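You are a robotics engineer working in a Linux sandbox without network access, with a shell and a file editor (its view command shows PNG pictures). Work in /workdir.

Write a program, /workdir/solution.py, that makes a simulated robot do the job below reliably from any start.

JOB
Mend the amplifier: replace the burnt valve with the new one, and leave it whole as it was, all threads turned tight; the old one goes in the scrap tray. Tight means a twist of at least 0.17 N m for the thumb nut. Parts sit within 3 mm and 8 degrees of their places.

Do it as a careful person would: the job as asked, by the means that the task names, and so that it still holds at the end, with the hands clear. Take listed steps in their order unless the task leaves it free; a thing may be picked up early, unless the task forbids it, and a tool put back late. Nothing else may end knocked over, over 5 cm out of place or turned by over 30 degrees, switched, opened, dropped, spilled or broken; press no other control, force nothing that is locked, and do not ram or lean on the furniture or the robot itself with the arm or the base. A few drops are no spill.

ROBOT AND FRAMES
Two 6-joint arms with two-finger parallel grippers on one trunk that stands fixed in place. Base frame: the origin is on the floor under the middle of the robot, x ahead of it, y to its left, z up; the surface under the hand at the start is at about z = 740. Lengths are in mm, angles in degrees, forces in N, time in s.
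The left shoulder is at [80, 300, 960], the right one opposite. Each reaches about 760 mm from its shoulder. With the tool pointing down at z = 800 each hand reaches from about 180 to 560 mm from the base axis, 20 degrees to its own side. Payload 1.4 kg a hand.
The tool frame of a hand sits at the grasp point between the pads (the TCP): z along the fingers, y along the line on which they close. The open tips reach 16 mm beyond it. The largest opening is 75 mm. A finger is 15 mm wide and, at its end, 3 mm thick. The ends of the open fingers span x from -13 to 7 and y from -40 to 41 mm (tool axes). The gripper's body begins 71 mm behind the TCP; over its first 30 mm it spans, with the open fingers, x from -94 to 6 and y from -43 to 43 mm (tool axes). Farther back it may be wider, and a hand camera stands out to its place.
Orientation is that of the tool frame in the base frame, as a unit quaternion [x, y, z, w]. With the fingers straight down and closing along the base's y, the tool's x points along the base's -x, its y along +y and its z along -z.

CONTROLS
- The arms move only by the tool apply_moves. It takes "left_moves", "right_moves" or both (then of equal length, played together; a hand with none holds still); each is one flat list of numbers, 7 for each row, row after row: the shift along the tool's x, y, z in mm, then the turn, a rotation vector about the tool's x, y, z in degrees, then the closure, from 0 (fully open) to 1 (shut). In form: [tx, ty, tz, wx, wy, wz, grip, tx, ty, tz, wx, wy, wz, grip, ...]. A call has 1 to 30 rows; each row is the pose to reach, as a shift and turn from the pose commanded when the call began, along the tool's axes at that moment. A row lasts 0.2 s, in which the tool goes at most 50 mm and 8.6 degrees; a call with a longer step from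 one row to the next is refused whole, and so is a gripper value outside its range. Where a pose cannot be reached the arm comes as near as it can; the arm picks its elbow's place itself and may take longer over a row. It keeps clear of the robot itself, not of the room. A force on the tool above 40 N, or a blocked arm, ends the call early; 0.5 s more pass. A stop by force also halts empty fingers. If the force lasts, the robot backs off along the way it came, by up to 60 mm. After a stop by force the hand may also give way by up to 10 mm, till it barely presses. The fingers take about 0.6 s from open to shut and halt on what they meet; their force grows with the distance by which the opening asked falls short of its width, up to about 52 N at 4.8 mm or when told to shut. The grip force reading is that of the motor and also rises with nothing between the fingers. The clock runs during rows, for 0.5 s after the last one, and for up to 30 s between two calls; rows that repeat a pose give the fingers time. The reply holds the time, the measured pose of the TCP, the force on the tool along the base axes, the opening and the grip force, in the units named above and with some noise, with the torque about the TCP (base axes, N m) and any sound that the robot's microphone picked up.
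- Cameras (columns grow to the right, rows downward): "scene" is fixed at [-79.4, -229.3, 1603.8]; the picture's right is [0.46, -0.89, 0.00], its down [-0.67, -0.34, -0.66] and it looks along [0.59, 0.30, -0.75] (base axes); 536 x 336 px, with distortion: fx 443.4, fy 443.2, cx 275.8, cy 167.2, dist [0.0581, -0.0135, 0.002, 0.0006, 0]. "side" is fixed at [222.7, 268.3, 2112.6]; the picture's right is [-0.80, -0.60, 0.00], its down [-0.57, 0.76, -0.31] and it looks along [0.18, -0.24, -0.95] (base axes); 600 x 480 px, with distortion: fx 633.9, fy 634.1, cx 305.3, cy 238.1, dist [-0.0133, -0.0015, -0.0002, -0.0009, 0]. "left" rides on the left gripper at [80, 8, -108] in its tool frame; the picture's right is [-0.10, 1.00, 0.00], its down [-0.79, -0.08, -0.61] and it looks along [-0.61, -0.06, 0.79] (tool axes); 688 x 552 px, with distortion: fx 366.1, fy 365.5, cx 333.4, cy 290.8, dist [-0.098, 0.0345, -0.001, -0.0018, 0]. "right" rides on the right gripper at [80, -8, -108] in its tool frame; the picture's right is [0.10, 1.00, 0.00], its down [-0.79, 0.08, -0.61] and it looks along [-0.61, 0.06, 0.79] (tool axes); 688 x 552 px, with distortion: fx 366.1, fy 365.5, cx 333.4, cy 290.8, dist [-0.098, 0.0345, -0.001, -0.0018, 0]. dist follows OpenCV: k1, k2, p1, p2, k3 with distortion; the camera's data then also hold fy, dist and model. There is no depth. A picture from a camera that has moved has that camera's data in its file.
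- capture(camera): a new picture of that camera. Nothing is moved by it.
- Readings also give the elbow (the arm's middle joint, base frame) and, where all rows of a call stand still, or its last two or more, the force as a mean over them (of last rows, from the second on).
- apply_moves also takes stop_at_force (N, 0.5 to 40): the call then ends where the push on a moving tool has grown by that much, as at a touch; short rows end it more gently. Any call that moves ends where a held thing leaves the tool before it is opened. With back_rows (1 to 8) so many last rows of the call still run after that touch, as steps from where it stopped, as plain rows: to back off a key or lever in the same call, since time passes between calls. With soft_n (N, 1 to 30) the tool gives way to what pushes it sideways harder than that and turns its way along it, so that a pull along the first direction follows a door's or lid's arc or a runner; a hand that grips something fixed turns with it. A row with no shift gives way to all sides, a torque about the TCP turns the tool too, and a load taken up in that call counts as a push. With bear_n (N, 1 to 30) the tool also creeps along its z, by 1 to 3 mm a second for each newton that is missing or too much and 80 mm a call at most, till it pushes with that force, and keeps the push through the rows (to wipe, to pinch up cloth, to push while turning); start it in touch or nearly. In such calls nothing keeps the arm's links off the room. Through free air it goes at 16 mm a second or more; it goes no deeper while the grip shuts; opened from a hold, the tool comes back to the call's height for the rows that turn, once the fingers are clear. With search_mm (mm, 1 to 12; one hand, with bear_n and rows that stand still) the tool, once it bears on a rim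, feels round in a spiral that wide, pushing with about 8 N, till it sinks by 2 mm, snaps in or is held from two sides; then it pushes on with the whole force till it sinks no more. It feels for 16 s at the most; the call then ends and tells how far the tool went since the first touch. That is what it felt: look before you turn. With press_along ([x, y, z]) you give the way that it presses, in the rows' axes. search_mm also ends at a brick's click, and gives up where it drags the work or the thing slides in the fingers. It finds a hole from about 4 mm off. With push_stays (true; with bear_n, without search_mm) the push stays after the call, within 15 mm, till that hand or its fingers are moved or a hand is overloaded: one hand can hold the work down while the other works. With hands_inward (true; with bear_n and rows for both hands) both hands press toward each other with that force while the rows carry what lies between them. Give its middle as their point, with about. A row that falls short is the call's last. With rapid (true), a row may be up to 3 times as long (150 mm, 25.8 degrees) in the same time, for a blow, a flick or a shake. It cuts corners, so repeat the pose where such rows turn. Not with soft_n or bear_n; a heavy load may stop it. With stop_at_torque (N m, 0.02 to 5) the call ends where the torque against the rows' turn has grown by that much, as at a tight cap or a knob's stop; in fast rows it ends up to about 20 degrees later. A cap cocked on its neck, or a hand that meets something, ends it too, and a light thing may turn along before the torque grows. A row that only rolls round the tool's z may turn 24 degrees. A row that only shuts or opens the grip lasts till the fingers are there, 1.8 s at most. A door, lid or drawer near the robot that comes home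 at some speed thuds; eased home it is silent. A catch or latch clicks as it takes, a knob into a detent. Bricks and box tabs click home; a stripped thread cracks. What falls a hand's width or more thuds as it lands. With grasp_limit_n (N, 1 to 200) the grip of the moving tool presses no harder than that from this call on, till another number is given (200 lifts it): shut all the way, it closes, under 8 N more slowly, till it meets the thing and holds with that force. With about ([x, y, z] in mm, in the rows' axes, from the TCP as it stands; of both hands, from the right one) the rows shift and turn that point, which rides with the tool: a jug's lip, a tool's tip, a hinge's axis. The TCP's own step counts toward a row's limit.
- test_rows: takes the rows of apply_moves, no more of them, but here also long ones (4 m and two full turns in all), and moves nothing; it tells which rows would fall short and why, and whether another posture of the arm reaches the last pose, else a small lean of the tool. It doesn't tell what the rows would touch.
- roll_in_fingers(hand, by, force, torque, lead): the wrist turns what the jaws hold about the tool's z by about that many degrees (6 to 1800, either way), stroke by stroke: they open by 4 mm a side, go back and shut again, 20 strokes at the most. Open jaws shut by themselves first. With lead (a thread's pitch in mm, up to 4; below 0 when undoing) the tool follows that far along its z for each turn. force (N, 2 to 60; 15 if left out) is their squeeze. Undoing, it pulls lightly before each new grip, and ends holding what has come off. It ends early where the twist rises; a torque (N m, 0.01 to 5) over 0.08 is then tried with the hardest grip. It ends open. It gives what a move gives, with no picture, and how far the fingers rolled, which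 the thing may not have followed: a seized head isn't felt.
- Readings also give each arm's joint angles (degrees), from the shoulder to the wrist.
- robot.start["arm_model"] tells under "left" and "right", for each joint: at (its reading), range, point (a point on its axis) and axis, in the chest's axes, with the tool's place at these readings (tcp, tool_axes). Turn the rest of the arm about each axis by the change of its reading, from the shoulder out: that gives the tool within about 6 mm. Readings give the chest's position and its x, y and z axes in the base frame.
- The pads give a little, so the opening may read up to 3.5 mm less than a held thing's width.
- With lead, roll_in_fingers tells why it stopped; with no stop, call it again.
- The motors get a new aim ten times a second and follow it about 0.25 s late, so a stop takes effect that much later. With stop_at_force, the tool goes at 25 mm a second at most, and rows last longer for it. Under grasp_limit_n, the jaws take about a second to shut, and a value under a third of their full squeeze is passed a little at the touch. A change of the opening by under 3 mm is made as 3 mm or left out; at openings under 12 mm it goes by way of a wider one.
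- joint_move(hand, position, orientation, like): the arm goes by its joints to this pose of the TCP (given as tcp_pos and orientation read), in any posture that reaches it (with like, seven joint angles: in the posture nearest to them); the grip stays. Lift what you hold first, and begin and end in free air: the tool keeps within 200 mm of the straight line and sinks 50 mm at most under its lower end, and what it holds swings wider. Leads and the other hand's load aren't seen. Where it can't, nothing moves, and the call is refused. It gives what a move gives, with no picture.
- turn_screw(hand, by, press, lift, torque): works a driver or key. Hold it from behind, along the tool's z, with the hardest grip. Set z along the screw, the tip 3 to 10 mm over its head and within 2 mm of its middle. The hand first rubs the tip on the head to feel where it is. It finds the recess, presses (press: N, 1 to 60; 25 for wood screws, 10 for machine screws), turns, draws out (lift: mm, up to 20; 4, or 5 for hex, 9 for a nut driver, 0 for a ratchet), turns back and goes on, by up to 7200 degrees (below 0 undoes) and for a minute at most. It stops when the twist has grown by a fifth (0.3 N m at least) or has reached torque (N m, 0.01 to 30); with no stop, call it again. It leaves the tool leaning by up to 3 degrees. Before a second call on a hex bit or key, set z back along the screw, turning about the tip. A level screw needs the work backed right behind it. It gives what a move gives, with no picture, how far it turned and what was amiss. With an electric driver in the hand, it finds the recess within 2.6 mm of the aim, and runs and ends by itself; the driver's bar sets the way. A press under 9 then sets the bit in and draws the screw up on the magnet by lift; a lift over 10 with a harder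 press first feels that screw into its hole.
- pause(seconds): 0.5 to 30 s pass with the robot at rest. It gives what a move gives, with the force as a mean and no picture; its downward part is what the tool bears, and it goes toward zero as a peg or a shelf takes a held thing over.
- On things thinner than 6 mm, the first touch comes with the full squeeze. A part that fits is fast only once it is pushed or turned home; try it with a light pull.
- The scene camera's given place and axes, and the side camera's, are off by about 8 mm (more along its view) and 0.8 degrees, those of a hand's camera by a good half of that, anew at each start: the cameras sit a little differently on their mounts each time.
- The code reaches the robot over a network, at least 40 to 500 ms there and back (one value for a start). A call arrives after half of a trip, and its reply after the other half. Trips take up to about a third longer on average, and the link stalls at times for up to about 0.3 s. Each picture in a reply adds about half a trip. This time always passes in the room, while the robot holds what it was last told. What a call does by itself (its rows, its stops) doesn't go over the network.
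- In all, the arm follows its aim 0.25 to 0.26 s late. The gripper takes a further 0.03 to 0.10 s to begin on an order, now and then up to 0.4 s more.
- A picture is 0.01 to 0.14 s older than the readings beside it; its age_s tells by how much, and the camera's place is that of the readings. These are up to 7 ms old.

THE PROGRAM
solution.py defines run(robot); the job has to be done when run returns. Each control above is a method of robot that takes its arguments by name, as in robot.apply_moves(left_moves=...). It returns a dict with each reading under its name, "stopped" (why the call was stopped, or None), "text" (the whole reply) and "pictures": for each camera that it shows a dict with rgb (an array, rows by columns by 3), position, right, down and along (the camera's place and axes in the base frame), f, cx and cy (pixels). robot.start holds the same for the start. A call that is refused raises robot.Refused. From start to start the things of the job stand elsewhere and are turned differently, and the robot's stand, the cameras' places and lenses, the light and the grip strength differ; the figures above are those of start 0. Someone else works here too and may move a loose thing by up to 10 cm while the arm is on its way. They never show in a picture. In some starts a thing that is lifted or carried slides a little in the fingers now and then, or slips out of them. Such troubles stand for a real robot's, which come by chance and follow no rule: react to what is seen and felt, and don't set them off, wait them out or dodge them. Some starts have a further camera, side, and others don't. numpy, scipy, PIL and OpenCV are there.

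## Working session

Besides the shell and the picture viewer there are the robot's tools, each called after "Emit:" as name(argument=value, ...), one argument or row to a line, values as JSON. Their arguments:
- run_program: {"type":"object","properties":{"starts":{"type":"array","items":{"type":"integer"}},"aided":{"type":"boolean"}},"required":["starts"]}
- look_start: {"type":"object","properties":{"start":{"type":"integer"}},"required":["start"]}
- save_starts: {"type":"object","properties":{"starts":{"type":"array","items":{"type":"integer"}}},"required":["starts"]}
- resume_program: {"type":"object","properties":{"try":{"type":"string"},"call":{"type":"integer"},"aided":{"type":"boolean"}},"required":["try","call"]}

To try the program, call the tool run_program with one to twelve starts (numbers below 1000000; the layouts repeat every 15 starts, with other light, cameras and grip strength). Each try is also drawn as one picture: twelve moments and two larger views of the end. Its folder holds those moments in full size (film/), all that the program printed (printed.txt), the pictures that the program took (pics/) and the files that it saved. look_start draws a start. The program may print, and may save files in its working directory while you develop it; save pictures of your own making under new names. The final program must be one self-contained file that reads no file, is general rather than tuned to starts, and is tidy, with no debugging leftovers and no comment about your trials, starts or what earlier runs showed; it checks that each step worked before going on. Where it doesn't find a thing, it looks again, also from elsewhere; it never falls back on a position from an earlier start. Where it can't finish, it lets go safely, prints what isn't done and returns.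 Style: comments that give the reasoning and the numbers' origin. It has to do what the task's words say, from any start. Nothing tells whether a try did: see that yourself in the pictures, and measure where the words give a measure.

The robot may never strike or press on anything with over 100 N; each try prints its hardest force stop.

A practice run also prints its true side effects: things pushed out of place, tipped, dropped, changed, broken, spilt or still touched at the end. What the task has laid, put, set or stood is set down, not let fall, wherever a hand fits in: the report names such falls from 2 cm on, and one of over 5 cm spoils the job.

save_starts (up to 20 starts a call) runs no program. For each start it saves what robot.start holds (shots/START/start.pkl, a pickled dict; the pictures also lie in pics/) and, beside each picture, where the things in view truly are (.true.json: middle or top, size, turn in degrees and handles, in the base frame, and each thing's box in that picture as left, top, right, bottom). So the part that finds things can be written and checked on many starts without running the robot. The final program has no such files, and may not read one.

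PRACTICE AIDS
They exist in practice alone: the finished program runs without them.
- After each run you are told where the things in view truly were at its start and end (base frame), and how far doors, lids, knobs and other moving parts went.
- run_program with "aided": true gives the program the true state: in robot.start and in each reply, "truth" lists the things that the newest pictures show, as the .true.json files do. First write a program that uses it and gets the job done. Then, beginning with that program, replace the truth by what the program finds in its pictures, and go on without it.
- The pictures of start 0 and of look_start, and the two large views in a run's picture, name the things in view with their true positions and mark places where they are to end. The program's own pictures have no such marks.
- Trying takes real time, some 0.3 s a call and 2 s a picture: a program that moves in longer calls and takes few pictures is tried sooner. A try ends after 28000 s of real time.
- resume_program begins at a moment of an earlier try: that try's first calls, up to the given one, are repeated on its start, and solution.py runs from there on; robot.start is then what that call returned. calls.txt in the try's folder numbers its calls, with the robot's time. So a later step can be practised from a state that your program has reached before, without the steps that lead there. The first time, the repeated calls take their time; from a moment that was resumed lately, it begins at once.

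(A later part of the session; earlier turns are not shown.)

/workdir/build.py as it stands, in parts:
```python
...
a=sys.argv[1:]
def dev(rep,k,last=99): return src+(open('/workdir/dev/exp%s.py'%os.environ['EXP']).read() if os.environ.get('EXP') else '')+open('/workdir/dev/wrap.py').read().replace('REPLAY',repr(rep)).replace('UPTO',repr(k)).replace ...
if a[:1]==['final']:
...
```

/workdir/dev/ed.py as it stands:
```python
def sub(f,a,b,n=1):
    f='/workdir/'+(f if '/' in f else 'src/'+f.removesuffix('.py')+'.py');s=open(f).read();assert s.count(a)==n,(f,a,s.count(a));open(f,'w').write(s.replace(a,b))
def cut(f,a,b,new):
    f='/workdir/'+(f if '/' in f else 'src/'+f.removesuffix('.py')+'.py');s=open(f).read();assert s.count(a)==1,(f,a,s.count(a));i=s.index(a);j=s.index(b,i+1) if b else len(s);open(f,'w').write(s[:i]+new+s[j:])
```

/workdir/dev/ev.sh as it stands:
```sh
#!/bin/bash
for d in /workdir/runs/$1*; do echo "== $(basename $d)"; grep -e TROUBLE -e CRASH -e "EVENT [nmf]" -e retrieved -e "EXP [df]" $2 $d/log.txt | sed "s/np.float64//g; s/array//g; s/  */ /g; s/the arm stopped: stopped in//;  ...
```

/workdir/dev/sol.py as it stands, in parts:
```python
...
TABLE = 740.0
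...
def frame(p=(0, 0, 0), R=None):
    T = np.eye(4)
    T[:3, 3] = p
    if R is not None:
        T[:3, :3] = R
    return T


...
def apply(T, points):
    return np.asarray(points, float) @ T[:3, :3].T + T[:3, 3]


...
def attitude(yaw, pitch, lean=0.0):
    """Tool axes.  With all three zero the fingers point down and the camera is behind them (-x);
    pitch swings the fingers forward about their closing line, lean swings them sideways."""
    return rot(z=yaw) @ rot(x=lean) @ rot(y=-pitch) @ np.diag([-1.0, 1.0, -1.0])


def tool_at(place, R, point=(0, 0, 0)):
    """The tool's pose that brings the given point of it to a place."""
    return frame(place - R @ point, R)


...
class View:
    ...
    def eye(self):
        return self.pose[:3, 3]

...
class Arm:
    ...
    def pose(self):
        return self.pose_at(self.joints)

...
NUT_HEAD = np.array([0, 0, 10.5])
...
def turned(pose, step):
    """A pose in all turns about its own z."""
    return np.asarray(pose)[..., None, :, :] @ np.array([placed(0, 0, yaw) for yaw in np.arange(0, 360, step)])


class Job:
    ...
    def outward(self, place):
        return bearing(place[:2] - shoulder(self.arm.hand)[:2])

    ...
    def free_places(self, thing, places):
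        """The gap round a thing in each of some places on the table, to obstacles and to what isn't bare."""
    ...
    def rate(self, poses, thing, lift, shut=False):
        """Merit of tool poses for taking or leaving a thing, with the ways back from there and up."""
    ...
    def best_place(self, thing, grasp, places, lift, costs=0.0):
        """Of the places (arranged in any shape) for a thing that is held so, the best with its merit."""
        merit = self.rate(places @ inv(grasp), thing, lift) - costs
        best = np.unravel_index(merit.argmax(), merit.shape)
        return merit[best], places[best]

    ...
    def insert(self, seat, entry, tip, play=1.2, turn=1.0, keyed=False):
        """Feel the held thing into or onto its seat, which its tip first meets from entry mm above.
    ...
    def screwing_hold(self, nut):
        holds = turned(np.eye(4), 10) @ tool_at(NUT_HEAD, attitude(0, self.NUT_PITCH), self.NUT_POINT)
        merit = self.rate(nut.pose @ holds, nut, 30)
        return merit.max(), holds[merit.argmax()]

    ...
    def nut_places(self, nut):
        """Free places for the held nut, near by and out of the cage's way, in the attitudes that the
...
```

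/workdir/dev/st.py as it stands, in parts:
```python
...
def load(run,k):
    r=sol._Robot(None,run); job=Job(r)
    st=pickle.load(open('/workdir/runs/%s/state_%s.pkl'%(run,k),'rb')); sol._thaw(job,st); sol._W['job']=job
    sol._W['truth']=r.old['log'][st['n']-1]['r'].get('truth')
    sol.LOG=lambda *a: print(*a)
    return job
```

```bash
cd /workdir; sh dev/ev.sh 058; cat src/60_nuts.py
```

```text
== 058_start205
[173 457s] retrieved nut [ -55.75 -110.31 750.5 ] off [ 0.6 -0.4 0. ] z 747 tilt 0/0.0 yaw -25/0
[256 755s] EVENT nut at [429. -3.7 747. ] tilt 0
[264 778s] retrieved nut [-117.93 -110.78 750.5 ] off [0.9 0.3 0. ] z 747 tilt 0/0.0 yaw -108/0
== 058_start206
[248 589s] retrieved nut [-101.07 -110.68 750.5 ] off [-0.2 -1.7 0. ] z 747 tilt 0/0.0 yaw -22/0
[359 875s] retrieved nut [-206.45 -111.35 750.5 ] off [-0.2 -1.7 0. ] z 747 tilt 0/0.0 yaw -172/0
[578 1365s] EVENT nut at [537.8 76.3 747. ] tilt 0
[581 1369s] TROUBLE the nut is not where it should be [replace_nut, start_nut, pick, confirm]
[596 1397s] retrieved nut [-271.44 -74.19 750.5 ] off [-0.8 -1.1 0. ] z 747 tilt 0/0.0 yaw -171/0
[632 1464s] retrieved nut [-238.91 -95.32 750.52] off [-0.8 -2. 0. ] z 747 tilt 0/0.0 yaw -179/0
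[670 1539s] retrieved nut [-238.34 -96.27 750.52] off [-1.8 -2.3 0. ] z 747 tilt 0/0.0 yaw -169/0
[699 1594s] retrieved nut [-236.51 -96.81 750.52] off [-1.1 -1.4 0. ] z 747 tilt 0/0.0 yaw -159/0
[730 1655s] retrieved nut [-223.55 -110.41 750.53] off [ 0.7 -1.8 0. ] z 747 tilt 0/0.0 yaw -165/0
== 058_start207
[155 425s] retrieved nut [177.19 -84.17 750.5 ] off [1.2 0.2 0. ] z 747 tilt 0/0.0 yaw 176/0
[235 672s] retrieved nut [-221.83 -116.6 750.5 ] off [ 0.6 -0.8 0. ] z 747 tilt 0/0.0 yaw 51/0
== 058_start208
[179 428s] retrieved nut [ 97.39 -111.37 750.5 ] off [0.6 0.1 0. ] z 747 tilt 0/0.0 yaw -7/0
[279 744s] retrieved nut [-180.02 -109.65 750.5 ] off [ 0.2 -0.8 0. ] z 747 tilt 0/0.0 yaw -110/0
== 058_start209
[150 436s] retrieved nut [ -39.37 -112.2 750.5 ] off [ 1.5 -1.2 0. ] z 747 tilt 0/0.0 yaw -22/0
[260 804s] retrieved nut [-148.63 -112.59 750.5 ] off [ 0.5 -1.7 0. ] z 747 tilt 0/0.0 yaw -158/0
== 058_start210
[219 498s] retrieved nut [-147.06 -110.48 750.5 ] off [-0.9 -0.1 0. ] z 747 tilt 0/0.0 yaw -24/0
[312 789s] retrieved nut [ -71.28 -109.35 750.5 ] off [0.9 0.3 0. ] z 747 tilt 0/0.0 yaw -92/0
[560 1352s] EVENT nut at [410.3 4.1 747. ] tilt 0
[563 1355s] TROUBLE the nut is not where it should be [replace_nut, start_nut, pick, confirm]
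[575 1377s] retrieved nut [-121.48 -128.92 749.62] off [ 0.4 -0.8 0. ] z 747 tilt 0/0.0 yaw -91/0

    # -- the nuts
    # The far nut is out of reach with the fingers straight down, so they are pitched forward and the
    # hand swings about the stud in strokes.

    NUT_POINT = np.array([-0.5, 0, 10])    # between the tips, which then stay 2.5 mm above the cage
    TIP_POINTS = NUT_POINT, (3, 0, 13), (-2, 0, 13)    # for a nut that lies low: also the tips' corners
    NUT_PITCH = 20
    NUT_FORCE = 25

    def nut_hold(self, head, yaw):
        return tool_at(head, attitude(self.outward(head) + yaw, self.NUT_PITCH), self.NUT_POINT)

    def swing(self, head):
        """Half the widest stroke that the joints allow."""
        for half in range(90, 20, -5):
            poses = [self.nut_hold(head + dz * UP, yaw) for yaw in np.linspace(-half, half, 9) for dz in (0, 35)]
            if slack(self.arm.joints_for(poses)).min() > 4:
                return half
        raise Trouble("a nut is out of reach")

    def sweep(self, head, start, end, lift=lambda share: 0):
        """Poses of a stroke; lift gives the height over the head for each share of it."""
        shares = np.linspace(0, 1, int(abs(end - start) / 7.5) + 2)[1:]
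        return [self.nut_hold(head + lift(s) * UP, start + s * (end - start)) for s in shares]

    def reach_nut(self, nut, end):
        """Bring the open fingers round a nut on its stud, at one end (1 or -1) of the strokes.
        Returns the nut's head and the yaw there."""
        head = apply(nut.pose, NUT_HEAD)
        yaw = end * self.swing(head)
        self.arm.open_to(nut.opening)
        self.travel(self.nut_hold(head + 35 * UP, yaw))
        view = self.look()
        nut.pose = self.near_chassis(view, apply(inv(self.amp), head)) @ inv(self.amp) @ nut.pose
        if found := self.match(view, [nut], [0.4, 0.4, 1, 0, 0, 0], head):
            nut.pose = found.motion @ nut.pose
        head = apply(nut.pose, NUT_HEAD)
        self.arm.approach(self.nut_hold(head, yaw), self.NUT_POINT, level=1.5, turn=3)
        return head, yaw

    def grip_nut(self, force):
        """Its head is 23.7 mm wide, and the pads give a little."""
        if not 20 < self.arm.grip(force) < 26:
            raise Trouble("the fingers aren't on a nut's rim")

    def swing_back(self, nut, head, yaw):
        """Open and go back to the stroke's start, a little higher so that the tips don't drag."""
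        self.arm.open_to(nut.opening)
        now = (apply(self.arm.pose, self.NUT_POINT) - head)[2]
        self.arm.follow(self.sweep(head, -yaw, yaw, lambda share: np.interp(share, (0, 0.8, 1), (max(now, 4), 4, 0))))
        self.arm.settle(self.nut_hold(head, yaw), self.NUT_POINT, level=2, height=3, turn=3, tries=3)

    def comes_off(self, head, start, end):
        """A stroke that ends with a pull of 9 mm.  On its thread the nut lets the hand follow by 3."""
        arm = self.arm
        low = np.r_[head[:2], apply(arm.pose, self.NUT_POINT)[2]]
        pull = [self.nut_hold(low + dz * UP, end) for dz in (3, 6, 9)]
        arm.follow(self.sweep(low, start, end) + pull, learn=False)
        LOG("stroke", apply(arm.pose, self.NUT_POINT) - low, arm.opening)
        return apply(arm.pose, self.NUT_POINT)[2] > low[2] + 5

    def unscrew(self, nut):
        head, yaw = self.reach_nut(nut, -1)
        self.tight = [other for other in self.tight if other is not nut]
        # The thread has a pitch of 1 mm and lets go after a little over six turns.
        for _ in range(9 * 180 // -yaw):
            self.grip_nut(self.NUT_FORCE)
            if self.comes_off(head, yaw, -yaw):
                nut.pose = frame(apply(self.arm.pose, self.NUT_POINT) - NUT_HEAD)
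                self.take(nut)
                return self.rise(20)
            head[2] -= yaw / 180
            nut.pose = raised(nut.pose, -yaw / 180)
            self.swing_back(nut, head, yaw)
        raise Trouble("a nut doesn't come off")

    def screwing_hold(self, nut):
        holds = turned(np.eye(4), 10) @ tool_at(NUT_HEAD, attitude(0, self.NUT_PITCH), self.NUT_POINT)
        merit = self.rate(nut.pose @ holds, nut, 30)
        return merit.max(), holds[merit.argmax()]

    def righting_holds(self):
        """Grips across a nut's rim, and their costs: it is to be put down as nearly upright as may be.  Near the
        table the hand only pitches from -30 to 48 degrees, so from its head it gets onto its hub by way of its rim."""
        grips = list(itertools.product(range(-180, 180, 6), self.TIP_POINTS, (10.5, 7.5)))
        rows = [[tool_at(height * UP, attitude(0, pitch), point)] for pitch, point, height in grips]
        holds = turned(np.eye(4), 15) @ rows
        costs = [max(-30 - pitch, pitch - 48, 0) / 60 + abs(pitch - 10) / 400 + point[2] / 30 - height / 60
                 for pitch, point, height in grips]
        return holds.reshape(-1, 4, 4), np.repeat(costs, holds.shape[1])

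    def wall_holds(self, nut):
        """Grips that just get a nut into the open, whichever way it lies.  Against the chassis only those
        fit that are square to it."""
        middle, square = apply(nut.pose, (0, 0, 8)), bearing(self.amp[:2, 0])
        tilts = combinations(range(0, 360, 10), (-30, -15, 0, 15, 30, 37, 43, 47, 51), (-24, -12, 0, 12, 24))
        holds = [tool_at(middle, attitude(square + yaw, pitch, lean), point)
                 for yaw, pitch, lean in tilts for point in self.TIP_POINTS]
        return inv(nut.pose) @ holds, np.repeat(4 + np.abs(tilts[:, 2]) / 200, len(self.TIP_POINTS))

    def pick_fallen_nut(self, nut):
        holds, costs = map(np.concatenate, zip(self.righting_holds(), self.wall_holds(nut)))
        merit = self.rate(nut.pose @ holds, nut, self.lift_of(nut))
        best = np.where(merit > -0.9, merit / 3 - costs + 8 * np.minimum(merit, 0), -99).argmax()
        LOG("  nut hold", merit[best], costs[best], (nut.pose @ holds[best])[:3, 2], holds[best][:3, 2], (merit > -0.9).sum())
        if merit[best] < -0.9:
            raise Trouble("no grip on a nut", nut)
        self.pick(nut, holds[best], 35)
        self.rise(self.lift_of(nut))

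    def nut_places(self, nut):
        """Free places for the held nut, near by and out of the cage's way, in the attitudes that the
        hand can give it there; and their costs.  It rights itself from a tilt of some 25 degrees."""
        spots = np.mgrid[-240:241:15, -230:60:15, TABLE:TABLE + 1].reshape(3, -1).T
        places = apply(self.room, spots)
        gaps = self.free_places(nut, np.array([frame(place) for place in places]))
        costs = (np.maximum(40 - gaps, 0) / 60 + np.maximum(-110 - spots[:, 1], 0) / 250
                 + norm(places[:, :2] - nut.pose[:2, 3], axis=1) / 1000)
        good = [i for i in np.argsort(costs) if gaps[i] > 15]
        if not good:
            raise Trouble("no room for a nut")
        good = good[:10] + good[10:130:6]
        out = self.outward(places[good[0]])
        turns = [attitude(out + yaw, pitch) for yaw, pitch in combinations(range(-90, 91, 18), range(-36, 53, 4))]
        turns = turns @ self.grasp[:3, :3]
        tilts = np.degrees(np.arccos(np.clip(turns[:, 2, 2], -1, 1)))
        # The finger tips may reach lower than the nut; then it is let go from a few millimetres up.
        tips = [apply(inv(self.grasp), (x, 0, 16)) - NUT_HEAD for x in (-5, 6)]
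        heights = np.maximum(nut.rest_height(turns), 2.5 - (turns[:, 2] @ np.transpose(tips)).min(1))
        poses = np.array([tool_at(height * UP, R, NUT_HEAD) for height, R in zip(heights, turns)])
        upright = tilts < tilts.min() + 30
        return (np.array([frame(places[i]) for i in good])[:, None] @ poses[upright],
                costs[good, None] - costs[good[0]] + (tilts[upright] - tilts.min()) / 25)

    def carry_nut(self, goal):
        """Straight up, level across and straight down, so that if it slips it lands flat and stays near."""
        ends = self.arm.pose, goal
        top = max(pose[2, 3] for pose in ends)
        for pose in ends:
            if top - pose[2, 3] > 50 and slack(self.arm.joints_for(corner := raised(pose, top - pose[2, 3]))) > 3:
                self.travel(corner)
        self.travel(goal)

    def park_nut(self, nut):
        """Stand a nut on the open table, from the hand or from wherever it has fallen."""
        for _ in range(7):
            if self.held:
                self.check_grasp()
                self.put_down()
                self.forget(nut)
            if nut not in self.things:
                self.retrieve(nut)
            if self.on_table(nut) and self.screwing_hold(nut)[0] > 0.1:
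                return
            self.note_bare(self.view_of(apply(self.room, (0, -130, TABLE)), reach=(260, 360)))
            self.pick_fallen_nut(nut)
        raise Trouble("a nut can't be stood up")

    def remove_nut(self, nut, side):
        if self.seated(nut, self.stud(side)):
            self.note_bare(self.view_of(apply(self.room, (60 * side, -130, TABLE)), reach=(260, 360)))
            self.unscrew(nut)
        self.park_nut(nut)

    def start_nut(self, nut, side):
        """Take a nut from the table, slip it over a stud and turn it onto the thread."""
        arm = self.arm
        self.park_nut(nut)
        self.pick(nut, self.screwing_hold(nut)[1], 40, turn=0)
        self.rise(25)
        self.grip_nut(40)
        seat = raised(self.stud(side), THREAD)
        seat = seat @ placed(0, 0, self.outward(seat[:, 3]) + 180 - bearing((seat @ inv(self.grasp))[:2, 0]))
        self.carry_nut(raised(seat, STUD_LEAD + 25) @ inv(self.grasp))
        arm.line(raised(seat, STUD_LEAD + 14) @ inv(self.grasp), step=3)
        view = self.check_grasp(plain=0)
        seat = self.near_chassis(view, (side * STUD_X, 0, STUD_TOP)) @ inv(self.amp) @ seat
        self.insert(seat, STUD_LEAD, (0, 0, 0), play=0.8)
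        self.lower(seat)
        head, end = apply(arm.pose, self.NUT_POINT), -self.swing(apply(seat, NUT_HEAD))
        arm.follow(self.sweep(head, 0, end + 5), learn=False)
        self.press(-nut.weight)
        if self.comes_off(head, end + 5, end):
            raise Trouble("a nut doesn't take the thread")
        self.let_go()
        nut.pose = raised(self.stud(side), THREAD + end / 360)
        self.back_off()

    def screw_down(self, nut):
        """Run a nut down and tighten it, till the twist is 0.28 N m above that of the free strokes.
        That is the 0.17 N m asked for and well over twice the scatter of the joints' friction.
        The fingers slip round the knurled head at about 0.01 N m for each newton of grip, which
        limits the twist; it swells and ebbs every 30 degrees, so it is read every 8."""
        arm = self.arm
        head, yaw = self.reach_nut(nut, 1)
        free, force, down = [], 40, self.amp[2, 3] + CAGE_TOP
        for _ in range(10 * 180 // yaw):
            near = nut.pose[2, 3] < down + 2 and len(free) >= 3
            self.grip_nut(force if near else 20)
            marks = np.r_[yaw, np.arange(32 * near, -1, -8) - yaw]
            for start, end in zip(marks, marks[1:]):
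                arm.follow(self.sweep(head, start, end), learn=False)
                if not near:
                    free.append(arm.twist)
                twist = arm.twist - np.median(free)
                LOG("  down", end, force, nut.pose[2, 3], apply(arm.pose, self.NUT_POINT) - head, arm.opening, twist, TRUE(self, nut))
                if near and twist >= 0.28:
                    arm.relax()
                    arm.open_to(nut.opening)
                    nut.pose = raised(nut.pose, down - nut.pose[2, 3])
                    self.tight.append(nut)
                    self.back_off()
                    return print("a nut is tight at %.2f N m" % twist)
                force += 2 * (near and twist > 0.1)
            drop = min(yaw / 180, nut.pose[2, 3] - down)
            head[2] -= drop
            nut.pose = raised(nut.pose, -drop)
            self.swing_back(nut, head, yaw)
        raise Trouble("a nut doesn't get tight")

    def replace_nut(self, nut, side):
        if not self.seated(nut, self.stud(side)):
            self.start_nut(nut, side)
        if nut not in self.tight:
            self.screw_down(nut)

    # -- the cage
    # Its lower edge has to rise 109 mm to clear the studs.

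    CAGE_LIFT = 125

    def cage_holds(self):
        most = 30 if self.cage.is_level(self.cage.pose) else 60
        tilts = combinations((0, 180), range(-10, 51, 10), range(-most, most + 1, 10))
        holds = [tool_at(HANDLE, attitude(*tilt), (-2, 0, 6)) for tilt in tilts]
        return np.array(holds)[:, None], norm(tilts[:, 1:] * (1, 1.5), axis=1) / (5 * most)

    def cage_places(self):
        """Free places in front of the amplifier; the narrower, the more they cost."""
        places = np.array([self.room @ placed(x, y, yaw, TABLE - DECK) for x in range(-150, 200, 25)
                           for y in range(-270, -100, 20) for yaw in range(-60, 61, 15)])
        gaps = self.free_places(self.cage, places)
        LOG("  cage places", np.sort(gaps)[::-1][[0, 20, 100]])
        good = np.argsort(-gaps)[:150]
        good = good[gaps[good] > 20]
        if not len(good):
            raise Trouble("no room for the cage")
        return places[good], np.maximum(60 - gaps[good], 0) / 60

    def carry_cage(self, place):
        """Straight up by the handle from where it is, righting it on the way, and level across to above a place."""
        arm, start = self.arm, self.arm.pose @ self.grasp
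        handle = np.r_[apply(start, HANDLE)[:2], HANDLE[2] + self.CAGE_LIFT]
        above = tool_at(handle, rot(z=bearing(start[:2, 0])), HANDLE)
        arm.line(above @ inv(self.grasp), step=7, learn=False)
        arm.line(raised(place, self.CAGE_LIFT - place[2, 3]) @ inv(self.grasp), step=15, learn=False)

    def cage_hold(self, places, costs=0.0):
        lifts = self.CAGE_LIFT + HANDLE[2] - apply(self.cage.pose, HANDLE)[2], self.CAGE_LIFT - places[0, 2, 3]
        merit, hold = self.best_hold(self.cage, *self.cage_holds(), places, lifts, costs)
        if merit < -0.9:
            raise Trouble("no grip on the cage")
        return hold

    def shove_cage(self, way, far):
        """Push the lying cage across the table, with the shut fingers behind its top's upper edge."""
        arm, cage = self.arm, self.cage
        tips = apply(cage.pose, (0, 17 * np.sign(cage.pose[2, 1]), CAGE_TOP + 10))
        tilts = combinations(bearing(way) + np.array([-90, 90]), range(-20, 51, 10), range(-30, 31, 10))
        poses = np.array([tool_at(tips, attitude(*tilt), (0, 0, 16)) for tilt in tilts])
        push = frame((far + 6) * way)
        merit = self.rate(np.array([poses, push @ poses]), cage, 30, shut=True).min(0)
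        merit -= norm(tilts[:, 1:], axis=1) / 200
        LOG("  shove", far, merit.max(), tilts[merit.argmax()])
        if merit.max() < -0.9:
            raise Trouble("the cage can't be got at")
        start = poses[merit.argmax()]
        arm.open_to(0)
        self.travel(raised(start, 40))
        arm.approach(start, level=1.5, height=2, turn=2, tries=4)
        arm.line(push @ start, step=4, learn=False, stop_at_force=25)
        arm.line(frame(-5 * way) @ arm.pose)
        self.rise(40)

    def right_cage(self):
        """Stand up the cage that lies on its side, or first push it to where there is room for that.
        The hand can't turn with it, but in a light grip the round handle turns and the cage swings down."""
        arm, cage = self.arm, self.cage
        way, up = heading(bearing(-cage.pose[:2, 2])), np.sign(cage.pose[2, 1])
        tilts = combinations((0, 180), range(-20, 51, 10), (70, 80, 90, 97))
        holds = np.array([rot(x=-up * lean) @ attitude(end, pitch) for end, pitch, lean in tilts])
        poses = cage.pose @ [tool_at(HANDLE, R, (-2, 0, 0)) for R in holds]
        # It stands with its handle 122 mm up and needs 4 more askew; that rolls 8 down the pads, and the arm sags.
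        lift = frame(45 * way + (TABLE + 122 + 26 - apply(cage.pose, HANDLE)[2]) * UP)
        for far in range(0, 121, 15):
            here = frame(far * way) @ poses
            merit = self.rate(np.array([here, lift @ here]), cage, 30).min(0) - np.abs(tilts[:, 1]) / 200
            if merit.max() > (0.3 if far else -0.3):
                break
        else:
            raise Trouble("no grip on the cage")
        LOG("  right", far, merit.max(), tilts[merit.argmax()])
        if far:
            return self.shove_cage(way, far + 10)
        self.pick(cage, inv(cage.pose) @ poses[merit.argmax()], 7)
        arm.line(lift @ arm.pose, step=4, learn=False)
        cage.pose = tool_at(apply(arm.pose @ self.grasp, HANDLE) - 6 * UP, rot(z=bearing(cage.pose[:2, 0])), HANDLE)
        self.take(cage)
        LOG("  hangs", TRUE(self, cage))
        self.lower(raised(cage.pose, TABLE - DECK - cage.pose[2, 3]), within=12)
        self.let_go()
        self.back_off()

    def park_cage(self):
        """Stand it on the open table, from the amplifier, from the hand or from wherever it has fallen."""
        cage = self.cage
        if not self.held:
            for _ in range(5):
                if between(cage.pose[:3, 2], UP) > 55:
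                    self.right_cage()
                    self.retrieve(cage)
            if self.on_table(cage) and cage.room(cage.pose, self.chassis.boxes()) > 20:
                return
            self.note_bare(self.view_of(apply(self.room, (0, -190, TABLE)), reach=(260, 360)))
            self.pick(cage, self.cage_hold(*self.cage_places()), 50, turn=0.6)
        self.closed = False
        places, costs = self.cage_places()
        place = self.best_place(cage, self.grasp, places, self.CAGE_LIFT + DECK - TABLE, costs)[1]
        LOG("  cage place", apply(inv(self.amp), place[:3, 3]), wrap(bearing(place[:2, 0]) - bearing(self.amp[:2, 0])))
        self.carry_cage(place)
        self.arm.line(raised(place, 30) @ inv(self.grasp), step=15, learn=False)
        self.set_down(place)
        self.confirm(cage, 2, 1)
        LOG("  parked", TRUE(self, cage))

    def lower_cage(self):
        cage, arm = self.cage, self.arm
        self.park_cage()
        hold = self.cage_hold(self.amp[None])
        # The cage will hide the chassis, so measure that first, from where the hand is going to be.
        arm.open_to(FULL_OPENING)
        self.travel(raised(self.amp, 25) @ hold)
        self.shift_amplifier(self.near_chassis(self.look(), (0, 0, 850)))
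        self.pick(cage, hold, 50, turn=1)
        self.carry_cage(self.amp)
        self.check_grasp()
        entry = STUD_TOP - CAGE_TOP + 2
        arm.line(raised(self.amp, entry + 12) @ inv(self.grasp), step=6, learn=False)
        self.check_grasp(plain=0)
        self.insert(self.amp, entry, CAGE_TOP * UP, turn=0.35)
        self.lower(self.amp, 4, within=3)
        self.let_go()
        cage.pose = self.amp
        self.back_off()

    def replace_cage(self):
        # If it has slipped, it may have dropped home by itself; on a stud's tip that end is 15 mm higher.
        ends = apply(inv(self.amp) @ self.cage.pose, [(x, 0, CAGE_TOP) for x in (-STUD_X, STUD_X)])
        if self.held or norm(ends - [(x, 0, CAGE_TOP) for x in (-STUD_X, STUD_X)], axis=1).max() > 5:
            self.lower_cage()
        self.confirm(self.cage, 1, 0.3)
        self.cage.pose, self.closed = self.amp, True
        LOG("  cage on", TRUE(self, self.cage))
```

```bash
cd /workdir; awk -F'[][ ]' '$2>=596 && $2<=735' runs/058_start206/log.txt | grep -v "settle\|spot\|examine\|   " | cut -c1-190 | head -50; sed -n '/def merit/,/^    def [a-z]/p' src/30_arm.py; sed -n '/^def strain/,/^def [a-z]/p' src/*.py
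```

```text
[614 1431s] EVENT slide held nut [-2.4 -1.3 -1.3] z 759.0 tilt 0 0
[656 1511s] EVENT slide held nut [-1.9 -1.  -2.4] z 747.0 tilt 2 2
    def merit(self, poses, obstacles, opening):
        """How good poses are to work in: 1 with room to spare; 0 or less with the finger tips 1.5 mm
        from an obstacle, the rest of the fingers 3 mm, the arm 7 mm, or a joint 3 degrees from its limit."""
        q = self.joints_for(poses).reshape(-1, 6)
        gaps = np.split(self.gaps(q, obstacles, opening, []), [len(FINGER_SPHERES), 2 * len(FINGER_SPHERES)], 1)
        spare = [(gaps[0].min(1) - 1.5) / 2.5, (gaps[1].min(1) - 3) / 4, (gaps[2].min(1) - 7) / 7, (slack(q) - 3) / 5]
        return (1 - np.exp(-np.maximum(spare, -3)).sum(0) - 0.3 * strain(q)).reshape(np.shape(poses)[:-2])

    def route(self, goal, obstacles, gap):
def strain(q):
    """0 to 1 as the arm stretches out.  The hand truly lies up to 15 mm beyond where it is read, so
    from an elbow of -42 degrees on the arm may be at its end unawares, and then falls short."""
    return np.clip(np.nan_to_num(-42 - q[..., 2]) / 15, 0, 1)


def tool_slopes(hand, q, point=(0, 0, 0)):
```

```bash
cd /workdir; awk -F'[][ ]' '$2>=596 && $2<=735' runs/058_start206/log.txt | grep -v "settle\|spot\|examine" | cut -c1-190 | head -70
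```

```text
[596 1397s]   retrieved nut [-271.44  -74.19  750.5 ] off [-0.8 -1.1  0. ] z 747 tilt 0/0.0 yaw -171/0
[599 1406s]   nut hold 0.77 0.22 [ 0.51  0.29 -0.81] [ 0.51  0.29 -0.81] 282
[603 1413s]   match nut (0.34, 46, array([ 0.19,  0.91,  0.47,  0.01, -0.02,  0.  ]), 1.5)
[608 1421s]   grip nut 22.9
[610 1423s]   match nut (0.51, 47, array([-0.42, -0.16,  2.62, -0.56,  1.14, -0.  ]), 4.2)
[610 1423s]   truth off [-1.7 -1.9 -2.2] z 773 tilt 0/0.2 yaw -171/0
[613 1429s]   match nut (0.54, 50, array([-0.79, -0.22,  2.75, -0.42,  1.25, -0.  ]), 4.2)
[613 1429s]   truth off [ 0.  -1.1 -1.2] z 770 tilt 0/0.4 yaw -179/-8
[614 1431s] EVENT slide held nut [-2.4 -1.3 -1.3] z 759.0 tilt 0 0
[619 1439s]   lower [-2.8  -2.21 -2.38 -0.69  0.7   0.17] [0.9, 1.5, 7.1] off [ 0.2 -0.8  2.3] z 747 tilt 0/0.6 yaw -179/-7
[625 1450s]   brass [([-109.0, -43.0, 788.0], 61), ([-238.0, -96.0, 750.0], 423)]
[632 1464s]   retrieved nut [-238.91  -95.32  750.52] off [-0.8 -2.   0. ] z 747 tilt 0/0.0 yaw -179/0
[635 1476s]   nut hold 0.76 0.21 [ 0.43  0.25 -0.87] [ 0.43  0.25 -0.87] 473
[638 1482s]   match nut (0.28, 37, array([-0.56, -0.73,  0.08,  0.01, -0.01, -0.  ]), 0.9)
[646 1494s]   grip nut 22.6
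[648 1496s]   match nut (0.5, 45, array([ 0.37,  0.37,  3.29, -0.3 ,  0.64,  0.01]), 5.9)
[648 1496s]   truth off [-0.3 -1.4 -0.2] z 771 tilt 0/0.5 yaw -179/0
[650 1500s]   match nut (0.55, 49, array([-0.52, -0.52,  0.35, -0.16,  0.16, -0.01]), 0.1)
[650 1500s]   truth off [-0.7 -0.7 -3.9] z 770 tilt 2/1.0 yaw -169/10
[656 1511s] EVENT slide held nut [-1.9 -1.  -2.4] z 747.0 tilt 2 2
[656 1511s]   lower [-3.33 -1.62 -2.47 -0.32  0.58 -0.24] [0.2, 0.4, 6.3] off [-0.3 -1.4 -0.4] z 747 tilt 2/0.9 yaw -169/10
[662 1521s]   brass [([-239.0, -98.0, 750.0], 428)]
[670 1539s]   retrieved nut [-238.34  -96.27  750.52] off [-1.8 -2.3  0. ] z 747 tilt 0/0.0 yaw -169/0
[672 1547s]   nut hold 0.76 0.21 [ 0.43  0.25 -0.87] [ 0.43  0.25 -0.87] 483
[675 1552s]   match nut (0.25, 33, array([-0.2 ,  0.23,  0.18,  0.01, -0.  , -0.  ]), 0.4)
[678 1557s]   grip nut 22.9
[680 1559s]   match nut (0.49, 45, array([-0.2 ,  0.05,  2.73, -0.43,  0.67,  0.01]), 4.4)
[680 1559s]   truth off [-0.6 -1.6 -1.1] z 771 tilt 0/0.3 yaw -169/0
[682 1563s]   match nut (0.49, 45, array([-0.41, -0.22,  2.8 , -0.54,  0.64,  0.01]), 4.3)
[682 1563s]   truth off [-1.5 -0.8 -0.7] z 773 tilt 2/1.6 yaw -159/10
[685 1569s]   lower [-4.11 -2.56 -2.92 -0.47  0.77  0.07] [-3.2, -2.4, 6.9] off [-0.6 -1.5  2.7] z 747 tilt 1/1.0 yaw -159/10
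[691 1579s]   brass [([-237.0, -98.0, 750.0], 421)]
[699 1594s]   retrieved nut [-236.51  -96.81  750.52] off [-1.1 -1.4  0. ] z 747 tilt 0/0.0 yaw -159/0
[701 1600s]   nut hold 0.75 0.19 [ 0.29  0.29 -0.91] [ 0.29  0.29 -0.91] 493
[704 1608s]   match nut (0.28, 37, array([ 1.21,  0.69,  0.29,  0.01, -0.01, -0.  ]), 1.8)
[709 1616s]   grip nut 22.9
[711 1618s]   match nut (0.52, 46, array([ 0.35,  0.48,  3.35, -0.88,  0.88,  0.  ]), 5.7)
[711 1618s]   truth off [-2.3 -2.8 -1.1] z 781 tilt 1/0.9 yaw -160/0
[713 1622s]   match nut (0.46, 38, array([-0.28, -0.24,  0.1 ,  0.25, -0.32,  0.  ]), 0.2)
[713 1622s]   truth off [-1.3 -2.  -4.8] z 770 tilt 0/1.7 yaw -165/-5
[718 1631s]   lower [-0.75 -0.78 -0.42 -0.07  0.25 -0.27] [1.0, 1.7, 7.6] off [-0.5 -2.1 -0.8] z 747 tilt 0/1.7 yaw -165/-5
[723 1640s]   brass [([-226.0, -110.0, 750.0], 427)]
[730 1655s]   retrieved nut [-223.55 -110.41  750.53] off [ 0.7 -1.8  0. ] z 747 tilt 0/0.0 yaw -165/0
[733 1664s]   match nut (0.25, 32, array([ 2.35,  1.96,  0.36,  0.01, -0.  ,  0.  ]), 3.7)
```

```bash
cd /workdir; cat src/52_fallen.py
```

```text
    # -- things that have fallen

    def tints(self, view, covers=()):
        """For each pixel: the known face behind it, whether that is over the table and not hidden by
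        one of the covers, and its colour features less those of the wood."""
        pixels = np.mgrid[1:view.width:3, 1:view.height:3].T
        rays = view.rays(pixels)
        depth, face = cast(self.things, view.eye, rays)
        shown = self.over_table(view.eye + depth[:, None] * rays) & (cast(covers, view.eye, rays)[1] == 0)
        face, shown = (cv2.resize(np.int16(part).reshape(pixels.shape[:2]), (view.width, view.height),
                                  interpolation=cv2.INTER_NEAREST) for part in (face, shown))
        shown = (shown > 0) & (view.hidden == 0)
        if (shown & (face == 0)).sum() < 900:
            raise NoView("the table is hidden")
        return face, shown, np.moveaxis(view.features - wood_colour(view.features[shown & (face == 0)]), -1, 0)

    # Colour maps are 1 where a picture's colour may be that of a thing, 0 where it can't, and a half
    # where that can't be told.

    @staticmethod
    def colour_map(like, shown):
        return cv2.GaussianBlur(np.float32(np.where(shown, np.clip(like, 0, 1), 0.5)), (0, 0), 0.8)

    def valve_map(self, view):
        """A valve is unlike whatever it covers."""
        face, shown, _ = self.tints(view)
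        like = np.full(face.shape, 0.5)
        for index in np.unique(face[shown & (face >= 0)]):
            part = shown & (face == index)
            colours = view.features[part]
            like[part] = norm((colours - np.median(colours, 0)) * (0.6, 1, 1), axis=1) / 0.15 - 1.5
        return self.colour_map(like, shown)

    def brass_map(self, view):
        """Brass is at 0.6, the cream panel at 0.2; the other nut and the tray have the same colour.
        Where it mirrors a lamp it is nearly white, as some of the amplifier's parts are anyway."""
        covers = [Body([(None, (0, 0, 15, -2, 16))], nut.pose) for nut in self.nuts if nut in self.things]
        covers.append(Body([(None, (-46, 46, -68, 68, TABLE, TRAY_RIM + 2))], self.tray.pose))
        face, shown, (light, red, yellow) = self.tints(view, covers)
        glare = np.minimum((light - 0.14) / 0.08, (-red - 0.2) / 0.15) * made_of(face, "table", "red", "dark", "cream")
        return self.colour_map(np.maximum((yellow - red - 0.2) / 0.2, glare), shown)

    def cage_sight(self, view):
        """It is grey, or dark brown where it mirrors the table; so are the robot and most of the amplifier's parts."""
        robot = [Body([(None, box)], pose) for pose, box in self.own_body()]
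        face, shown, (light, red, yellow) = self.tints(view, robot)
        like = -(light + red + yellow + 0.35) / 0.4
        like = cv2.morphologyEx(like, cv2.MORPH_CLOSE, np.ones((9, 9)))    # without its slots
        grey = self.colour_map(np.where(made_of(face, "table", "red"), like, np.minimum(like, 0.5)), shown)
        return CageSight(view, self.things, grey, (red + yellow < -0.55) & (light > -0.05) & (view.hidden == 0))

    def below(self, place):
        """The point under a place on the table or on a known thing."""
        return place - cast(self.things, place, -UP[None])[0] * UP if place[2] > TABLE else place

    def resting_places(self, thing, target):
        """For each attitude of a thing: the places of its middle, if it is let down on the known
        things at each point of a grid round the target."""
        cell = 2 * thing.step
        inner, count = int(140 / cell), int(280 / cell)
        grid = target + cell * np.moveaxis(np.mgrid[-count:count, -count:count, :1], 0, -1)[:, :, 0]
        sky = target + 1e5 * UP
        rays = unit(grid.reshape(-1, 3) - sky)
        height = np.float32(sky[2] + cast(self.things, sky, rays)[0] * rays[:, 2]).reshape(grid.shape[:2])
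        centres, radii = thing.balls()
        width = 2 * int(0.7 * radii.min() / cell) + 1
        height = cv2.dilate(height, cv2.getStructuringElement(cv2.MORPH_ELLIPSE, (width, width)))
        i, j = (np.array(np.nonzero(self.over_table(grid[inner:-inner, inner:-inner]))) + inner)
        for R in thing.attitudes():
            offsets = (centres - thing.middle) @ R.T
            under = radii - offsets[:, 2]
            # The spheres tell what it rests on; its edges tell better how low it reaches.
            under += thing.rest_height(R) - under.max()
            di, dj = np.int32(np.round(offsets[:, :2].T / cell))[..., None]
            yield R, np.c_[grid[i, j, :2], (height[i + di, j + dj] + under[:, None]).max(0)]

    def guess_poses(self, view, thing, target, colours):
        """The likeliest poses of a fallen thing: those in which it covers its colours and lies on edges."""
        centres, guesses = thing.balls()[0] - thing.middle, {True: [], False: []}
        for R, places in self.resting_places(thing, target):
            places = places[view.sample(colours, view.project(places)) > 0.4]
            if len(places):
                places = places[view.sample(colours, view.project(places[:, None] + centres @ R.T)).mean(1) > 0.6]
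            # Places that lie near each other share one outline.
            blocks = (places - target + 50) // (100, 100, 40)
            for block in np.unique(blocks, axis=0):
                near = places[(blocks == block).all(1)]
                middle = near[norm(near - near.mean(0), axis=1).argmin()]
                body = Body(thing.solids, tool_at(middle, R, thing.middle), 2 * thing.step)
                outline = Outline(view, [body], self.things, 50)
                if len(outline.points) > 8:
                    pixels = view.project(outline.points + (near - middle)[:, None])
                    score = view.edge_score(pixels, outline.gradients(), 2)
                    pose = tool_at(near[score.argmax()], R, thing.middle)
                    guesses[thing.is_level(pose)].append((-score.max() / np.sqrt(len(outline.points)), pose))
        return [pose for level, count in ((True, 5), (False, 8))
                for _, pose in sorted(guesses[level], key=lambda guess: guess[0])[:count]]

    def weigh(self, view, colours, thing, pose, covariance):
        """Fit a guess to a picture.  Returns how well it is borne out, and its new pose and covariance."""
        middle = apply(pose, thing.middle)
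        body = Body(thing.solids, pose, thing.step)
        found = fit(view, [body], np.linalg.cholesky(covariance), middle, self.things)
        if not found:
            return 0.0, pose, covariance
        body.pose = found.motion @ pose
        # With little of the outline in view, a good match means little.
        quality = found.support / max(found.seen.sum(), 0.6 * len(Outline(view, [body], border=300).points), 12)
        inside = thing.inner_points() @ body.pose[:3, :3].T + body.pose[:3, 3]
        share = view.sample(colours, view.project(inside)).mean()
        LOG("   weigh", apply(inv(self.amp), apply(body.pose, thing.middle)).round(), round(between(body.pose[:3, 2], UP)), thing.is_level(pose), quality, share)
        SHOW("weigh", view, found)
        # A second picture is taken from another posture, which is good to a millimetre or so.
        covariance = inv(inv(covariance) + found.information) + np.diag([1.5] * 3 + [0.1] * 3)
        return quality * min(share / 0.6, 1), body.pose, covariance

    def view_anew(self, place, views, reach=(150, 220)):
        """A picture of a place from a side that the given ones don't show."""
        def apart(eyes):
            rays = unit(eyes - place)
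            angles = np.degrees(np.arccos(np.clip(rays @ unit([view.eye for view in views] - place).T, -1, 1)))
            return np.minimum(angles.min(1), 45) + 30 * rays[:, 2]

        return self.view_of(place, reach=reach, worth=apart)

    def look_for(self, thing, view, target):
        """Seek a fallen thing round a place in a picture, and make sure of it from a second side."""
        colours = self.valve_map(view)
        # Lying level is likelier than leaning on something, and it fits less readily by chance.
        guesses = [(pose, [3, 3, 1.5, 1, 1, 5], 1.15) if thing.is_level(pose) else (pose, [3, 3, 5, 7, 7, 7], 1)
                   for pose in self.guess_poses(view, thing, target, colours)]
        guesses += [(raised(seat, 6), [3, 3, 7, 3, 3, 2], 1.15) for seat in (self.hole, self.socket)
                    if not (self.seated(self.old, seat) or self.seated(self.new, seat))]
        first = [(odds, *self.weigh(view, colours, thing, pose, np.diag(np.square(spread, dtype=float))))
                 for pose, spread, odds in guesses]
        first = sorted([f for f in first if f[1] > thing.least], key=lambda f: -f[0] * f[1])
        if not first:
            return None
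        view = self.view_anew(apply(first[0][2], thing.middle), [view])
        colours, best = self.valve_map(view), (0, None)
        for odds, before, pose, covariance in first[:6]:
            quality, pose, _ = self.weigh(view, colours, thing, pose, covariance)
            if quality > 0.8 * thing.least and odds * (before + quality) > best[0]:
                best = odds * (before + quality), pose
        return best[1]

    def brass_spots(self, view):
        """The places of brass patches in a picture that may be a nut, which covers 280 to 520 mm2."""
        mask = cv2.morphologyEx(np.uint8(self.brass_map(view) > 0.6), cv2.MORPH_OPEN, np.ones((3, 3), np.uint8))
        _, _, stats, centres = cv2.connectedComponentsWithStats(mask)
        rays = view.rays(np.nan_to_num(centres))
        depths = cast(self.things, view.eye, rays)[0] - 10
        areas = stats[:, 4] * (depths / view.K[0, 0]) ** 2 * (rays @ view.pose[:3, 2]) ** 3
        LOG("  brass", [(apply(inv(self.amp), view.eye + d * r).round().tolist(), round(a)) for d, r, a in zip(depths, rays, areas) if 60 < a < 3000])
        return (view.eye + depths[:, None] * rays)[(120 < areas) & (areas < 800)]

    def nut_shapes(self, view, nut, place):
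        """For each attitude of a nut within 12 mm of a place: the area in which its silhouette and its
        dark bore agree with a picture, the share of agreement, and a point in line with its middle."""
        cell, sight = 0.6, unit(place - view.eye)
        across = unit(np.cross(sight, view.pose[:3, 1]))
        grid = place + cell * np.mgrid[-50:51, -50:51].T @ np.array([across, np.cross(sight, across)])
        pixels = view.project(grid)
        brass = 2 * view.sample(self.brass_map(view), pixels, 0.5) - 1
        brass[cast(self.things, view.eye, unit(grid - view.eye).reshape(-1, 3))[0].reshape(brass.shape)
              < norm(place - view.eye) - 15] = 0
        light = np.uint8(view.sample(view.smooth, pixels)[..., :2].mean(2))
        dark = np.clip((1 - light / (cv2.medianBlur(light, 23) + 1.0)) / 0.15 - 1, -1, 1)
        picture, body = np.float32(np.dstack([brass, dark])), Body(NUT)
        rays = unit(grid[20:-20, 20:-20] - view.eye).reshape(-1, 3)
        shapes = []
        for R in nut.attitudes():
            body.pose, face = tool_at(place, R, NUT_HEAD), np.full(len(rays), -1)
            body.intercept(view.eye, rays, np.full(len(rays), np.inf), face)
            bore = made_of(face, "bore")
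            model = np.float32(np.c_[(face >= 0) & ~bore, bore]).reshape(61, 61, 2)
            _, score, _, (u, v) = cv2.minMaxLoc(cv2.matchTemplate(picture, model, cv2.TM_CCORR))
            found = np.maximum(brass[v:v + 61, u:u + 61], 0).ravel()
            share = found[face >= 0].sum() / np.maximum(found, face >= 0).sum()
            shapes.append((score * cell ** 2, share, grid[v + 30, u + 30]))
        return [np.array(part) for part in zip(*shapes)]

    def examine_nut(self, nut, place):
        """The pose of a nut near a place, from three sides, or None if what lies there isn't one."""
        views = [self.view_of(place, reach=(150, 220), worth=partial(aslant, place))]
        for _ in range(2):
            views.append(self.view_anew(place, views))
        scores, shares, points = map(np.array, zip(*(self.nut_shapes(view, nut, place) for view in views)))
        # Its middle is where the lines of sight meet.
        rays = unit(points - [[view.eye] for view in views])
        square = np.eye(3) - rays[..., None] * rays[..., None, :]
        middles = np.linalg.solve(square.sum(0) + 1e-3 * np.eye(3),
                                  (square @ points[..., None]).sum(0) + 1e-3 * place[:, None])[..., 0]
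        misses = norm(square @ (points - middles)[..., None], axis=(2, 3)).mean(0)
        turns = np.array(nut.attitudes())
        rests = self.below(np.median(middles, 0))[2] + nut.rest_height(turns)
        # Unless it leans on something, it lies in one of its four ways, and at that way's height.
        leaning = ~np.isin(np.degrees(np.arccos(turns[:, 2, 2])).round(), NUT_RESTS)
        aloft = middles[:, 2] - rests
        total = scores.mean(0) - 4 * misses ** 2 - np.minimum(3 * aloft ** 2 + 15 * leaning, 30 + 200 * (aloft < 0))
        best = total.argmax()
        LOG("  examine", apply(inv(self.amp), middles[best]), shares[:, best], scores[:, best].round(), round(misses[best], 1), round(middles[best, 2] - rests[best], 1), round(between(turns[best, :, 2], UP)), round(bearing(turns[best, :, 2])), {t: int(total[np.degrees(np.arccos(turns[:, 2, 2])).round() == t].max()) for t in range(0, 181, 15)})
        if np.median(shares[:, best]) < 0.63 or misses[best] > 4:
            return None
        if aloft[best] < 3:
            middles[best, 2] = rests[best]
        return tool_at(middles[best], turns[best], NUT_HEAD)

    def examine_cage(self, view, place):
        """The pose of the cage near a place in a picture, from two more sides, or None if it isn't there."""
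        sights, middle = [self.cage_sight(view)], CAGE_BOX.mean(0)
        pose = tool_at(place + 30 * UP, rot(z=bearing(self.cage.pose[:2, 0])), middle)
        while True:
            rolled = [pose @ motion(np.array([0, 0, 0, roll, 0, 0]), middle) for roll in range(0, 360, 45)]
            spread = np.array([35, 35, 35, 20, 8, 20]) / len(sights)
            pose = max((climb(lambda poses: sum(sight.score(poses) for sight in sights), start, spread, middle)
                        for start in rolled), key=lambda found: found[1])[0]
            LOG("  cage", apply(inv(self.amp), apply(pose, middle)), between(pose[:3, 2], UP))
            if np.mean([sight.bears_out(pose) for sight in sights]) < 0.5:
                return None
            if len(sights) == 3:
                return pose
            view = self.view_anew(apply(pose, middle), [sight.view for sight in sights], (240, 300))
            sights.append(self.cage_sight(view))

    def sightings(self, thing):
        """Poses in which a lost thing is seen, beginning where it was last."""
        last = self.below(apply(thing.pose, thing.middle))
        places = apply(self.room, [(x, y, TABLE) for x, y in TABLE_SPOTS] + [(x, 40, DECK) for x in (-70, 70)])
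        tried = []
        for target in np.array([last, *places[np.argsort(norm(places - last, axis=1))]]) + 15 * UP:
            with suppress(NoView):
                view = self.view_of(target, reach=(240, 300) if thing is self.cage else (190, 270))
                if thing is self.cage:
                    yield self.examine_cage(view, target)
                elif thing not in self.nuts:
                    yield self.look_for(thing, view, target)
                else:
                    for spot in sorted(self.brass_spots(view), key=lambda spot: norm(spot - last)):
                        if all(norm(spot - other) > 10 for other in tried):
                            tried.append(spot)
                            yield self.examine_nut(thing, spot)

    def retrieve(self, thing):
        """Find a thing that has fallen or been moved."""
        self.lose(thing)
        pose = next((pose for pose in self.sightings(thing) if pose is not None), None)
        if pose is None:
            raise Trouble("the %s is nowhere to be seen" % thing.name)
        # The cage looks the same either way round, and is to stay as it was.
        flipped = thing is self.cage and pose[:3, 0] @ thing.pose[:3, 0] < 0
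        thing.pose, self.lost = pose @ placed(0, 0, 180 * flipped), None
        self.things.append(thing)
        LOG("  retrieved", thing.name, apply(inv(self.amp), apply(pose, thing.middle)), TRUE(self, thing))
```

```bash
cd /workdir; cp -r src src_ctx14; python3 - <<'EOF'
import sys
sys.path.insert(0,'/workdir/dev')
from ed import *
sub('60_nuts','''    def screwing_hold(self, nut):
        holds = turned(np.eye(4), 10) @ tool_at(NUT_HEAD, attitude(0, self.NUT_PITCH), self.NUT_POINT)
        merit = self.rate(nut.pose @ holds, nut, 30)
        return merit.max(), holds[merit.argmax()]
''','''    def screwing_hold(self, nut, pose):
        """The best grip for screwing on a nut that stands so, with its merit."""
        holds = turned(np.eye(4), 10) @ tool_at(NUT_HEAD, attitude(0, self.NUT_PITCH), self.NUT_POINT)
        merit = self.rate(pose @ holds, nut, 30)
        return merit.max(), holds[merit.argmax()]
''')
sub('60_nuts','self.screwing_hold(nut)[0]','self.screwing_hold(nut, nut.pose)[0]')
sub('60_nuts','self.screwing_hold(nut)[1]','self.screwing_hold(nut, nut.pose)[1]')
sub('60_nuts','''        places = apply(self.room, spots)
        gaps = self.free_places(nut, np.array([frame(place) for place in places]))
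        costs = (np.maximum(40 - gaps, 0) / 60 + np.maximum(-110 - spots[:, 1], 0) / 250
                 + norm(places[:, :2] - nut.pose[:2, 3], axis=1) / 1000)
''','''        places = np.array([frame(place) for place in apply(self.room, spots)])
        gaps = self.free_places(nut, places)
        costs = (np.maximum(40 - gaps, 0) / 60 + np.maximum(-110 - spots[:, 1], 0) / 250
                 + norm(places[:, :2, 3] - nut.pose[:2, 3], axis=1) / 1000)
''')
sub('60_nuts','''        good = good[:10] + good[10:130:6]
        out = self.outward(places[good[0]])
''','''        good = good[:10] + good[10:130:6]
        # It has to be taken from there again, with the grip that screws it on.
        again = np.array([self.screwing_hold(nut, place)[0] for place in places[good]])
        places, costs = places[good], costs[good] + 2 * np.clip(0.4 - again, 0, 0.4)
        out = self.outward(places[costs.argmin(), :, 3])
''')
sub('60_nuts','''        return (np.array([frame(places[i]) for i in good])[:, None] @ poses[upright],
                costs[good, None] - costs[good[0]] + (tilts[upright] - tilts.min()) / 25)
''','''        return places[:, None] @ poses[upright], costs[:, None] - costs.min() + (tilts[upright] - tilts.min()) / 25
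''')
EOF
python3 build.py; python3 dev/lint.py; cat dev/st.py; ls runs/058_start206/state_c6[01]*
```

```text
undefined KEEP in __init__
unused globals set()
attr? __dict__ 944
attr? append 1666
unused attrs set()
long lines []
"""load(RUN,K) -> job restored from a checkpoint (offline)"""
import sys,pickle,os
sys.path.insert(0,'/workdir/dev')
os.makedirs('/workdir/off',exist_ok=True); os.chdir('/workdir/off')
import sol
from sol import *
def load(run,k):
    r=sol._Robot(None,run); job=Job(r)
    st=pickle.load(open('/workdir/runs/%s/state_%s.pkl'%(run,k),'rb')); sol._thaw(job,st); sol._W['job']=job
    sol._W['truth']=r.old['log'][st['n']-1]['r'].get('truth')
    sol.LOG=lambda *a: print(*a)
    return job
runs/058_start206/state_c602.pkl
runs/058_start206/state_c609.pkl
runs/058_start206/state_c612.pkl
```

```bash
cd /workdir; cat > dev/t_np.py <<'EOF'
import sys,time; sys.path.insert(0,'/workdir/dev')
from st import *
job=load('058_start206','c609')
nut=job.held; t=time.time()
places,costs=job.nut_places(nut); print(time.time()-t, places.shape, costs.shape)
m,p=job.best_place(nut,job.grasp,places,30,costs); print(m,apply(inv(job.amp),p[:3,3]), job.screwing_hold(nut,frame(p[:3,3]))[0])
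for x in (-240,-225,-210,-195,-180):
    print(x,[round(job.screwing_hold(nut,frame(apply(job.room,(x,y,TABLE))))[0],2) for y in (-80,-95,-110,-125,-140)])
EOF
python3 dev/t_np.py
```

```text
0.2976651191711426 (30, 132, 4, 4) (30, 132)
0.8002807958264878 [-225.07 -110.44  740.07] 0.6479620534472428
-240 [np.float64(-68.71), np.float64(-63.24), np.float64(-61.85), np.float64(-61.33), np.float64(-61.16)]
-225 [np.float64(0.52), np.float64(0.61), np.float64(0.65), np.float64(0.67), np.float64(0.67)]
-210 [np.float64(0.75), np.float64(0.77), np.float64(0.77), np.float64(0.77), np.float64(0.77)]
-195 [np.float64(0.75), np.float64(0.76), np.float64(0.77), np.float64(0.77), np.float64(0.77)]
-180 [np.float64(0.73), np.float64(0.75), np.float64(0.75), np.float64(0.75), np.float64(0.75)]
```

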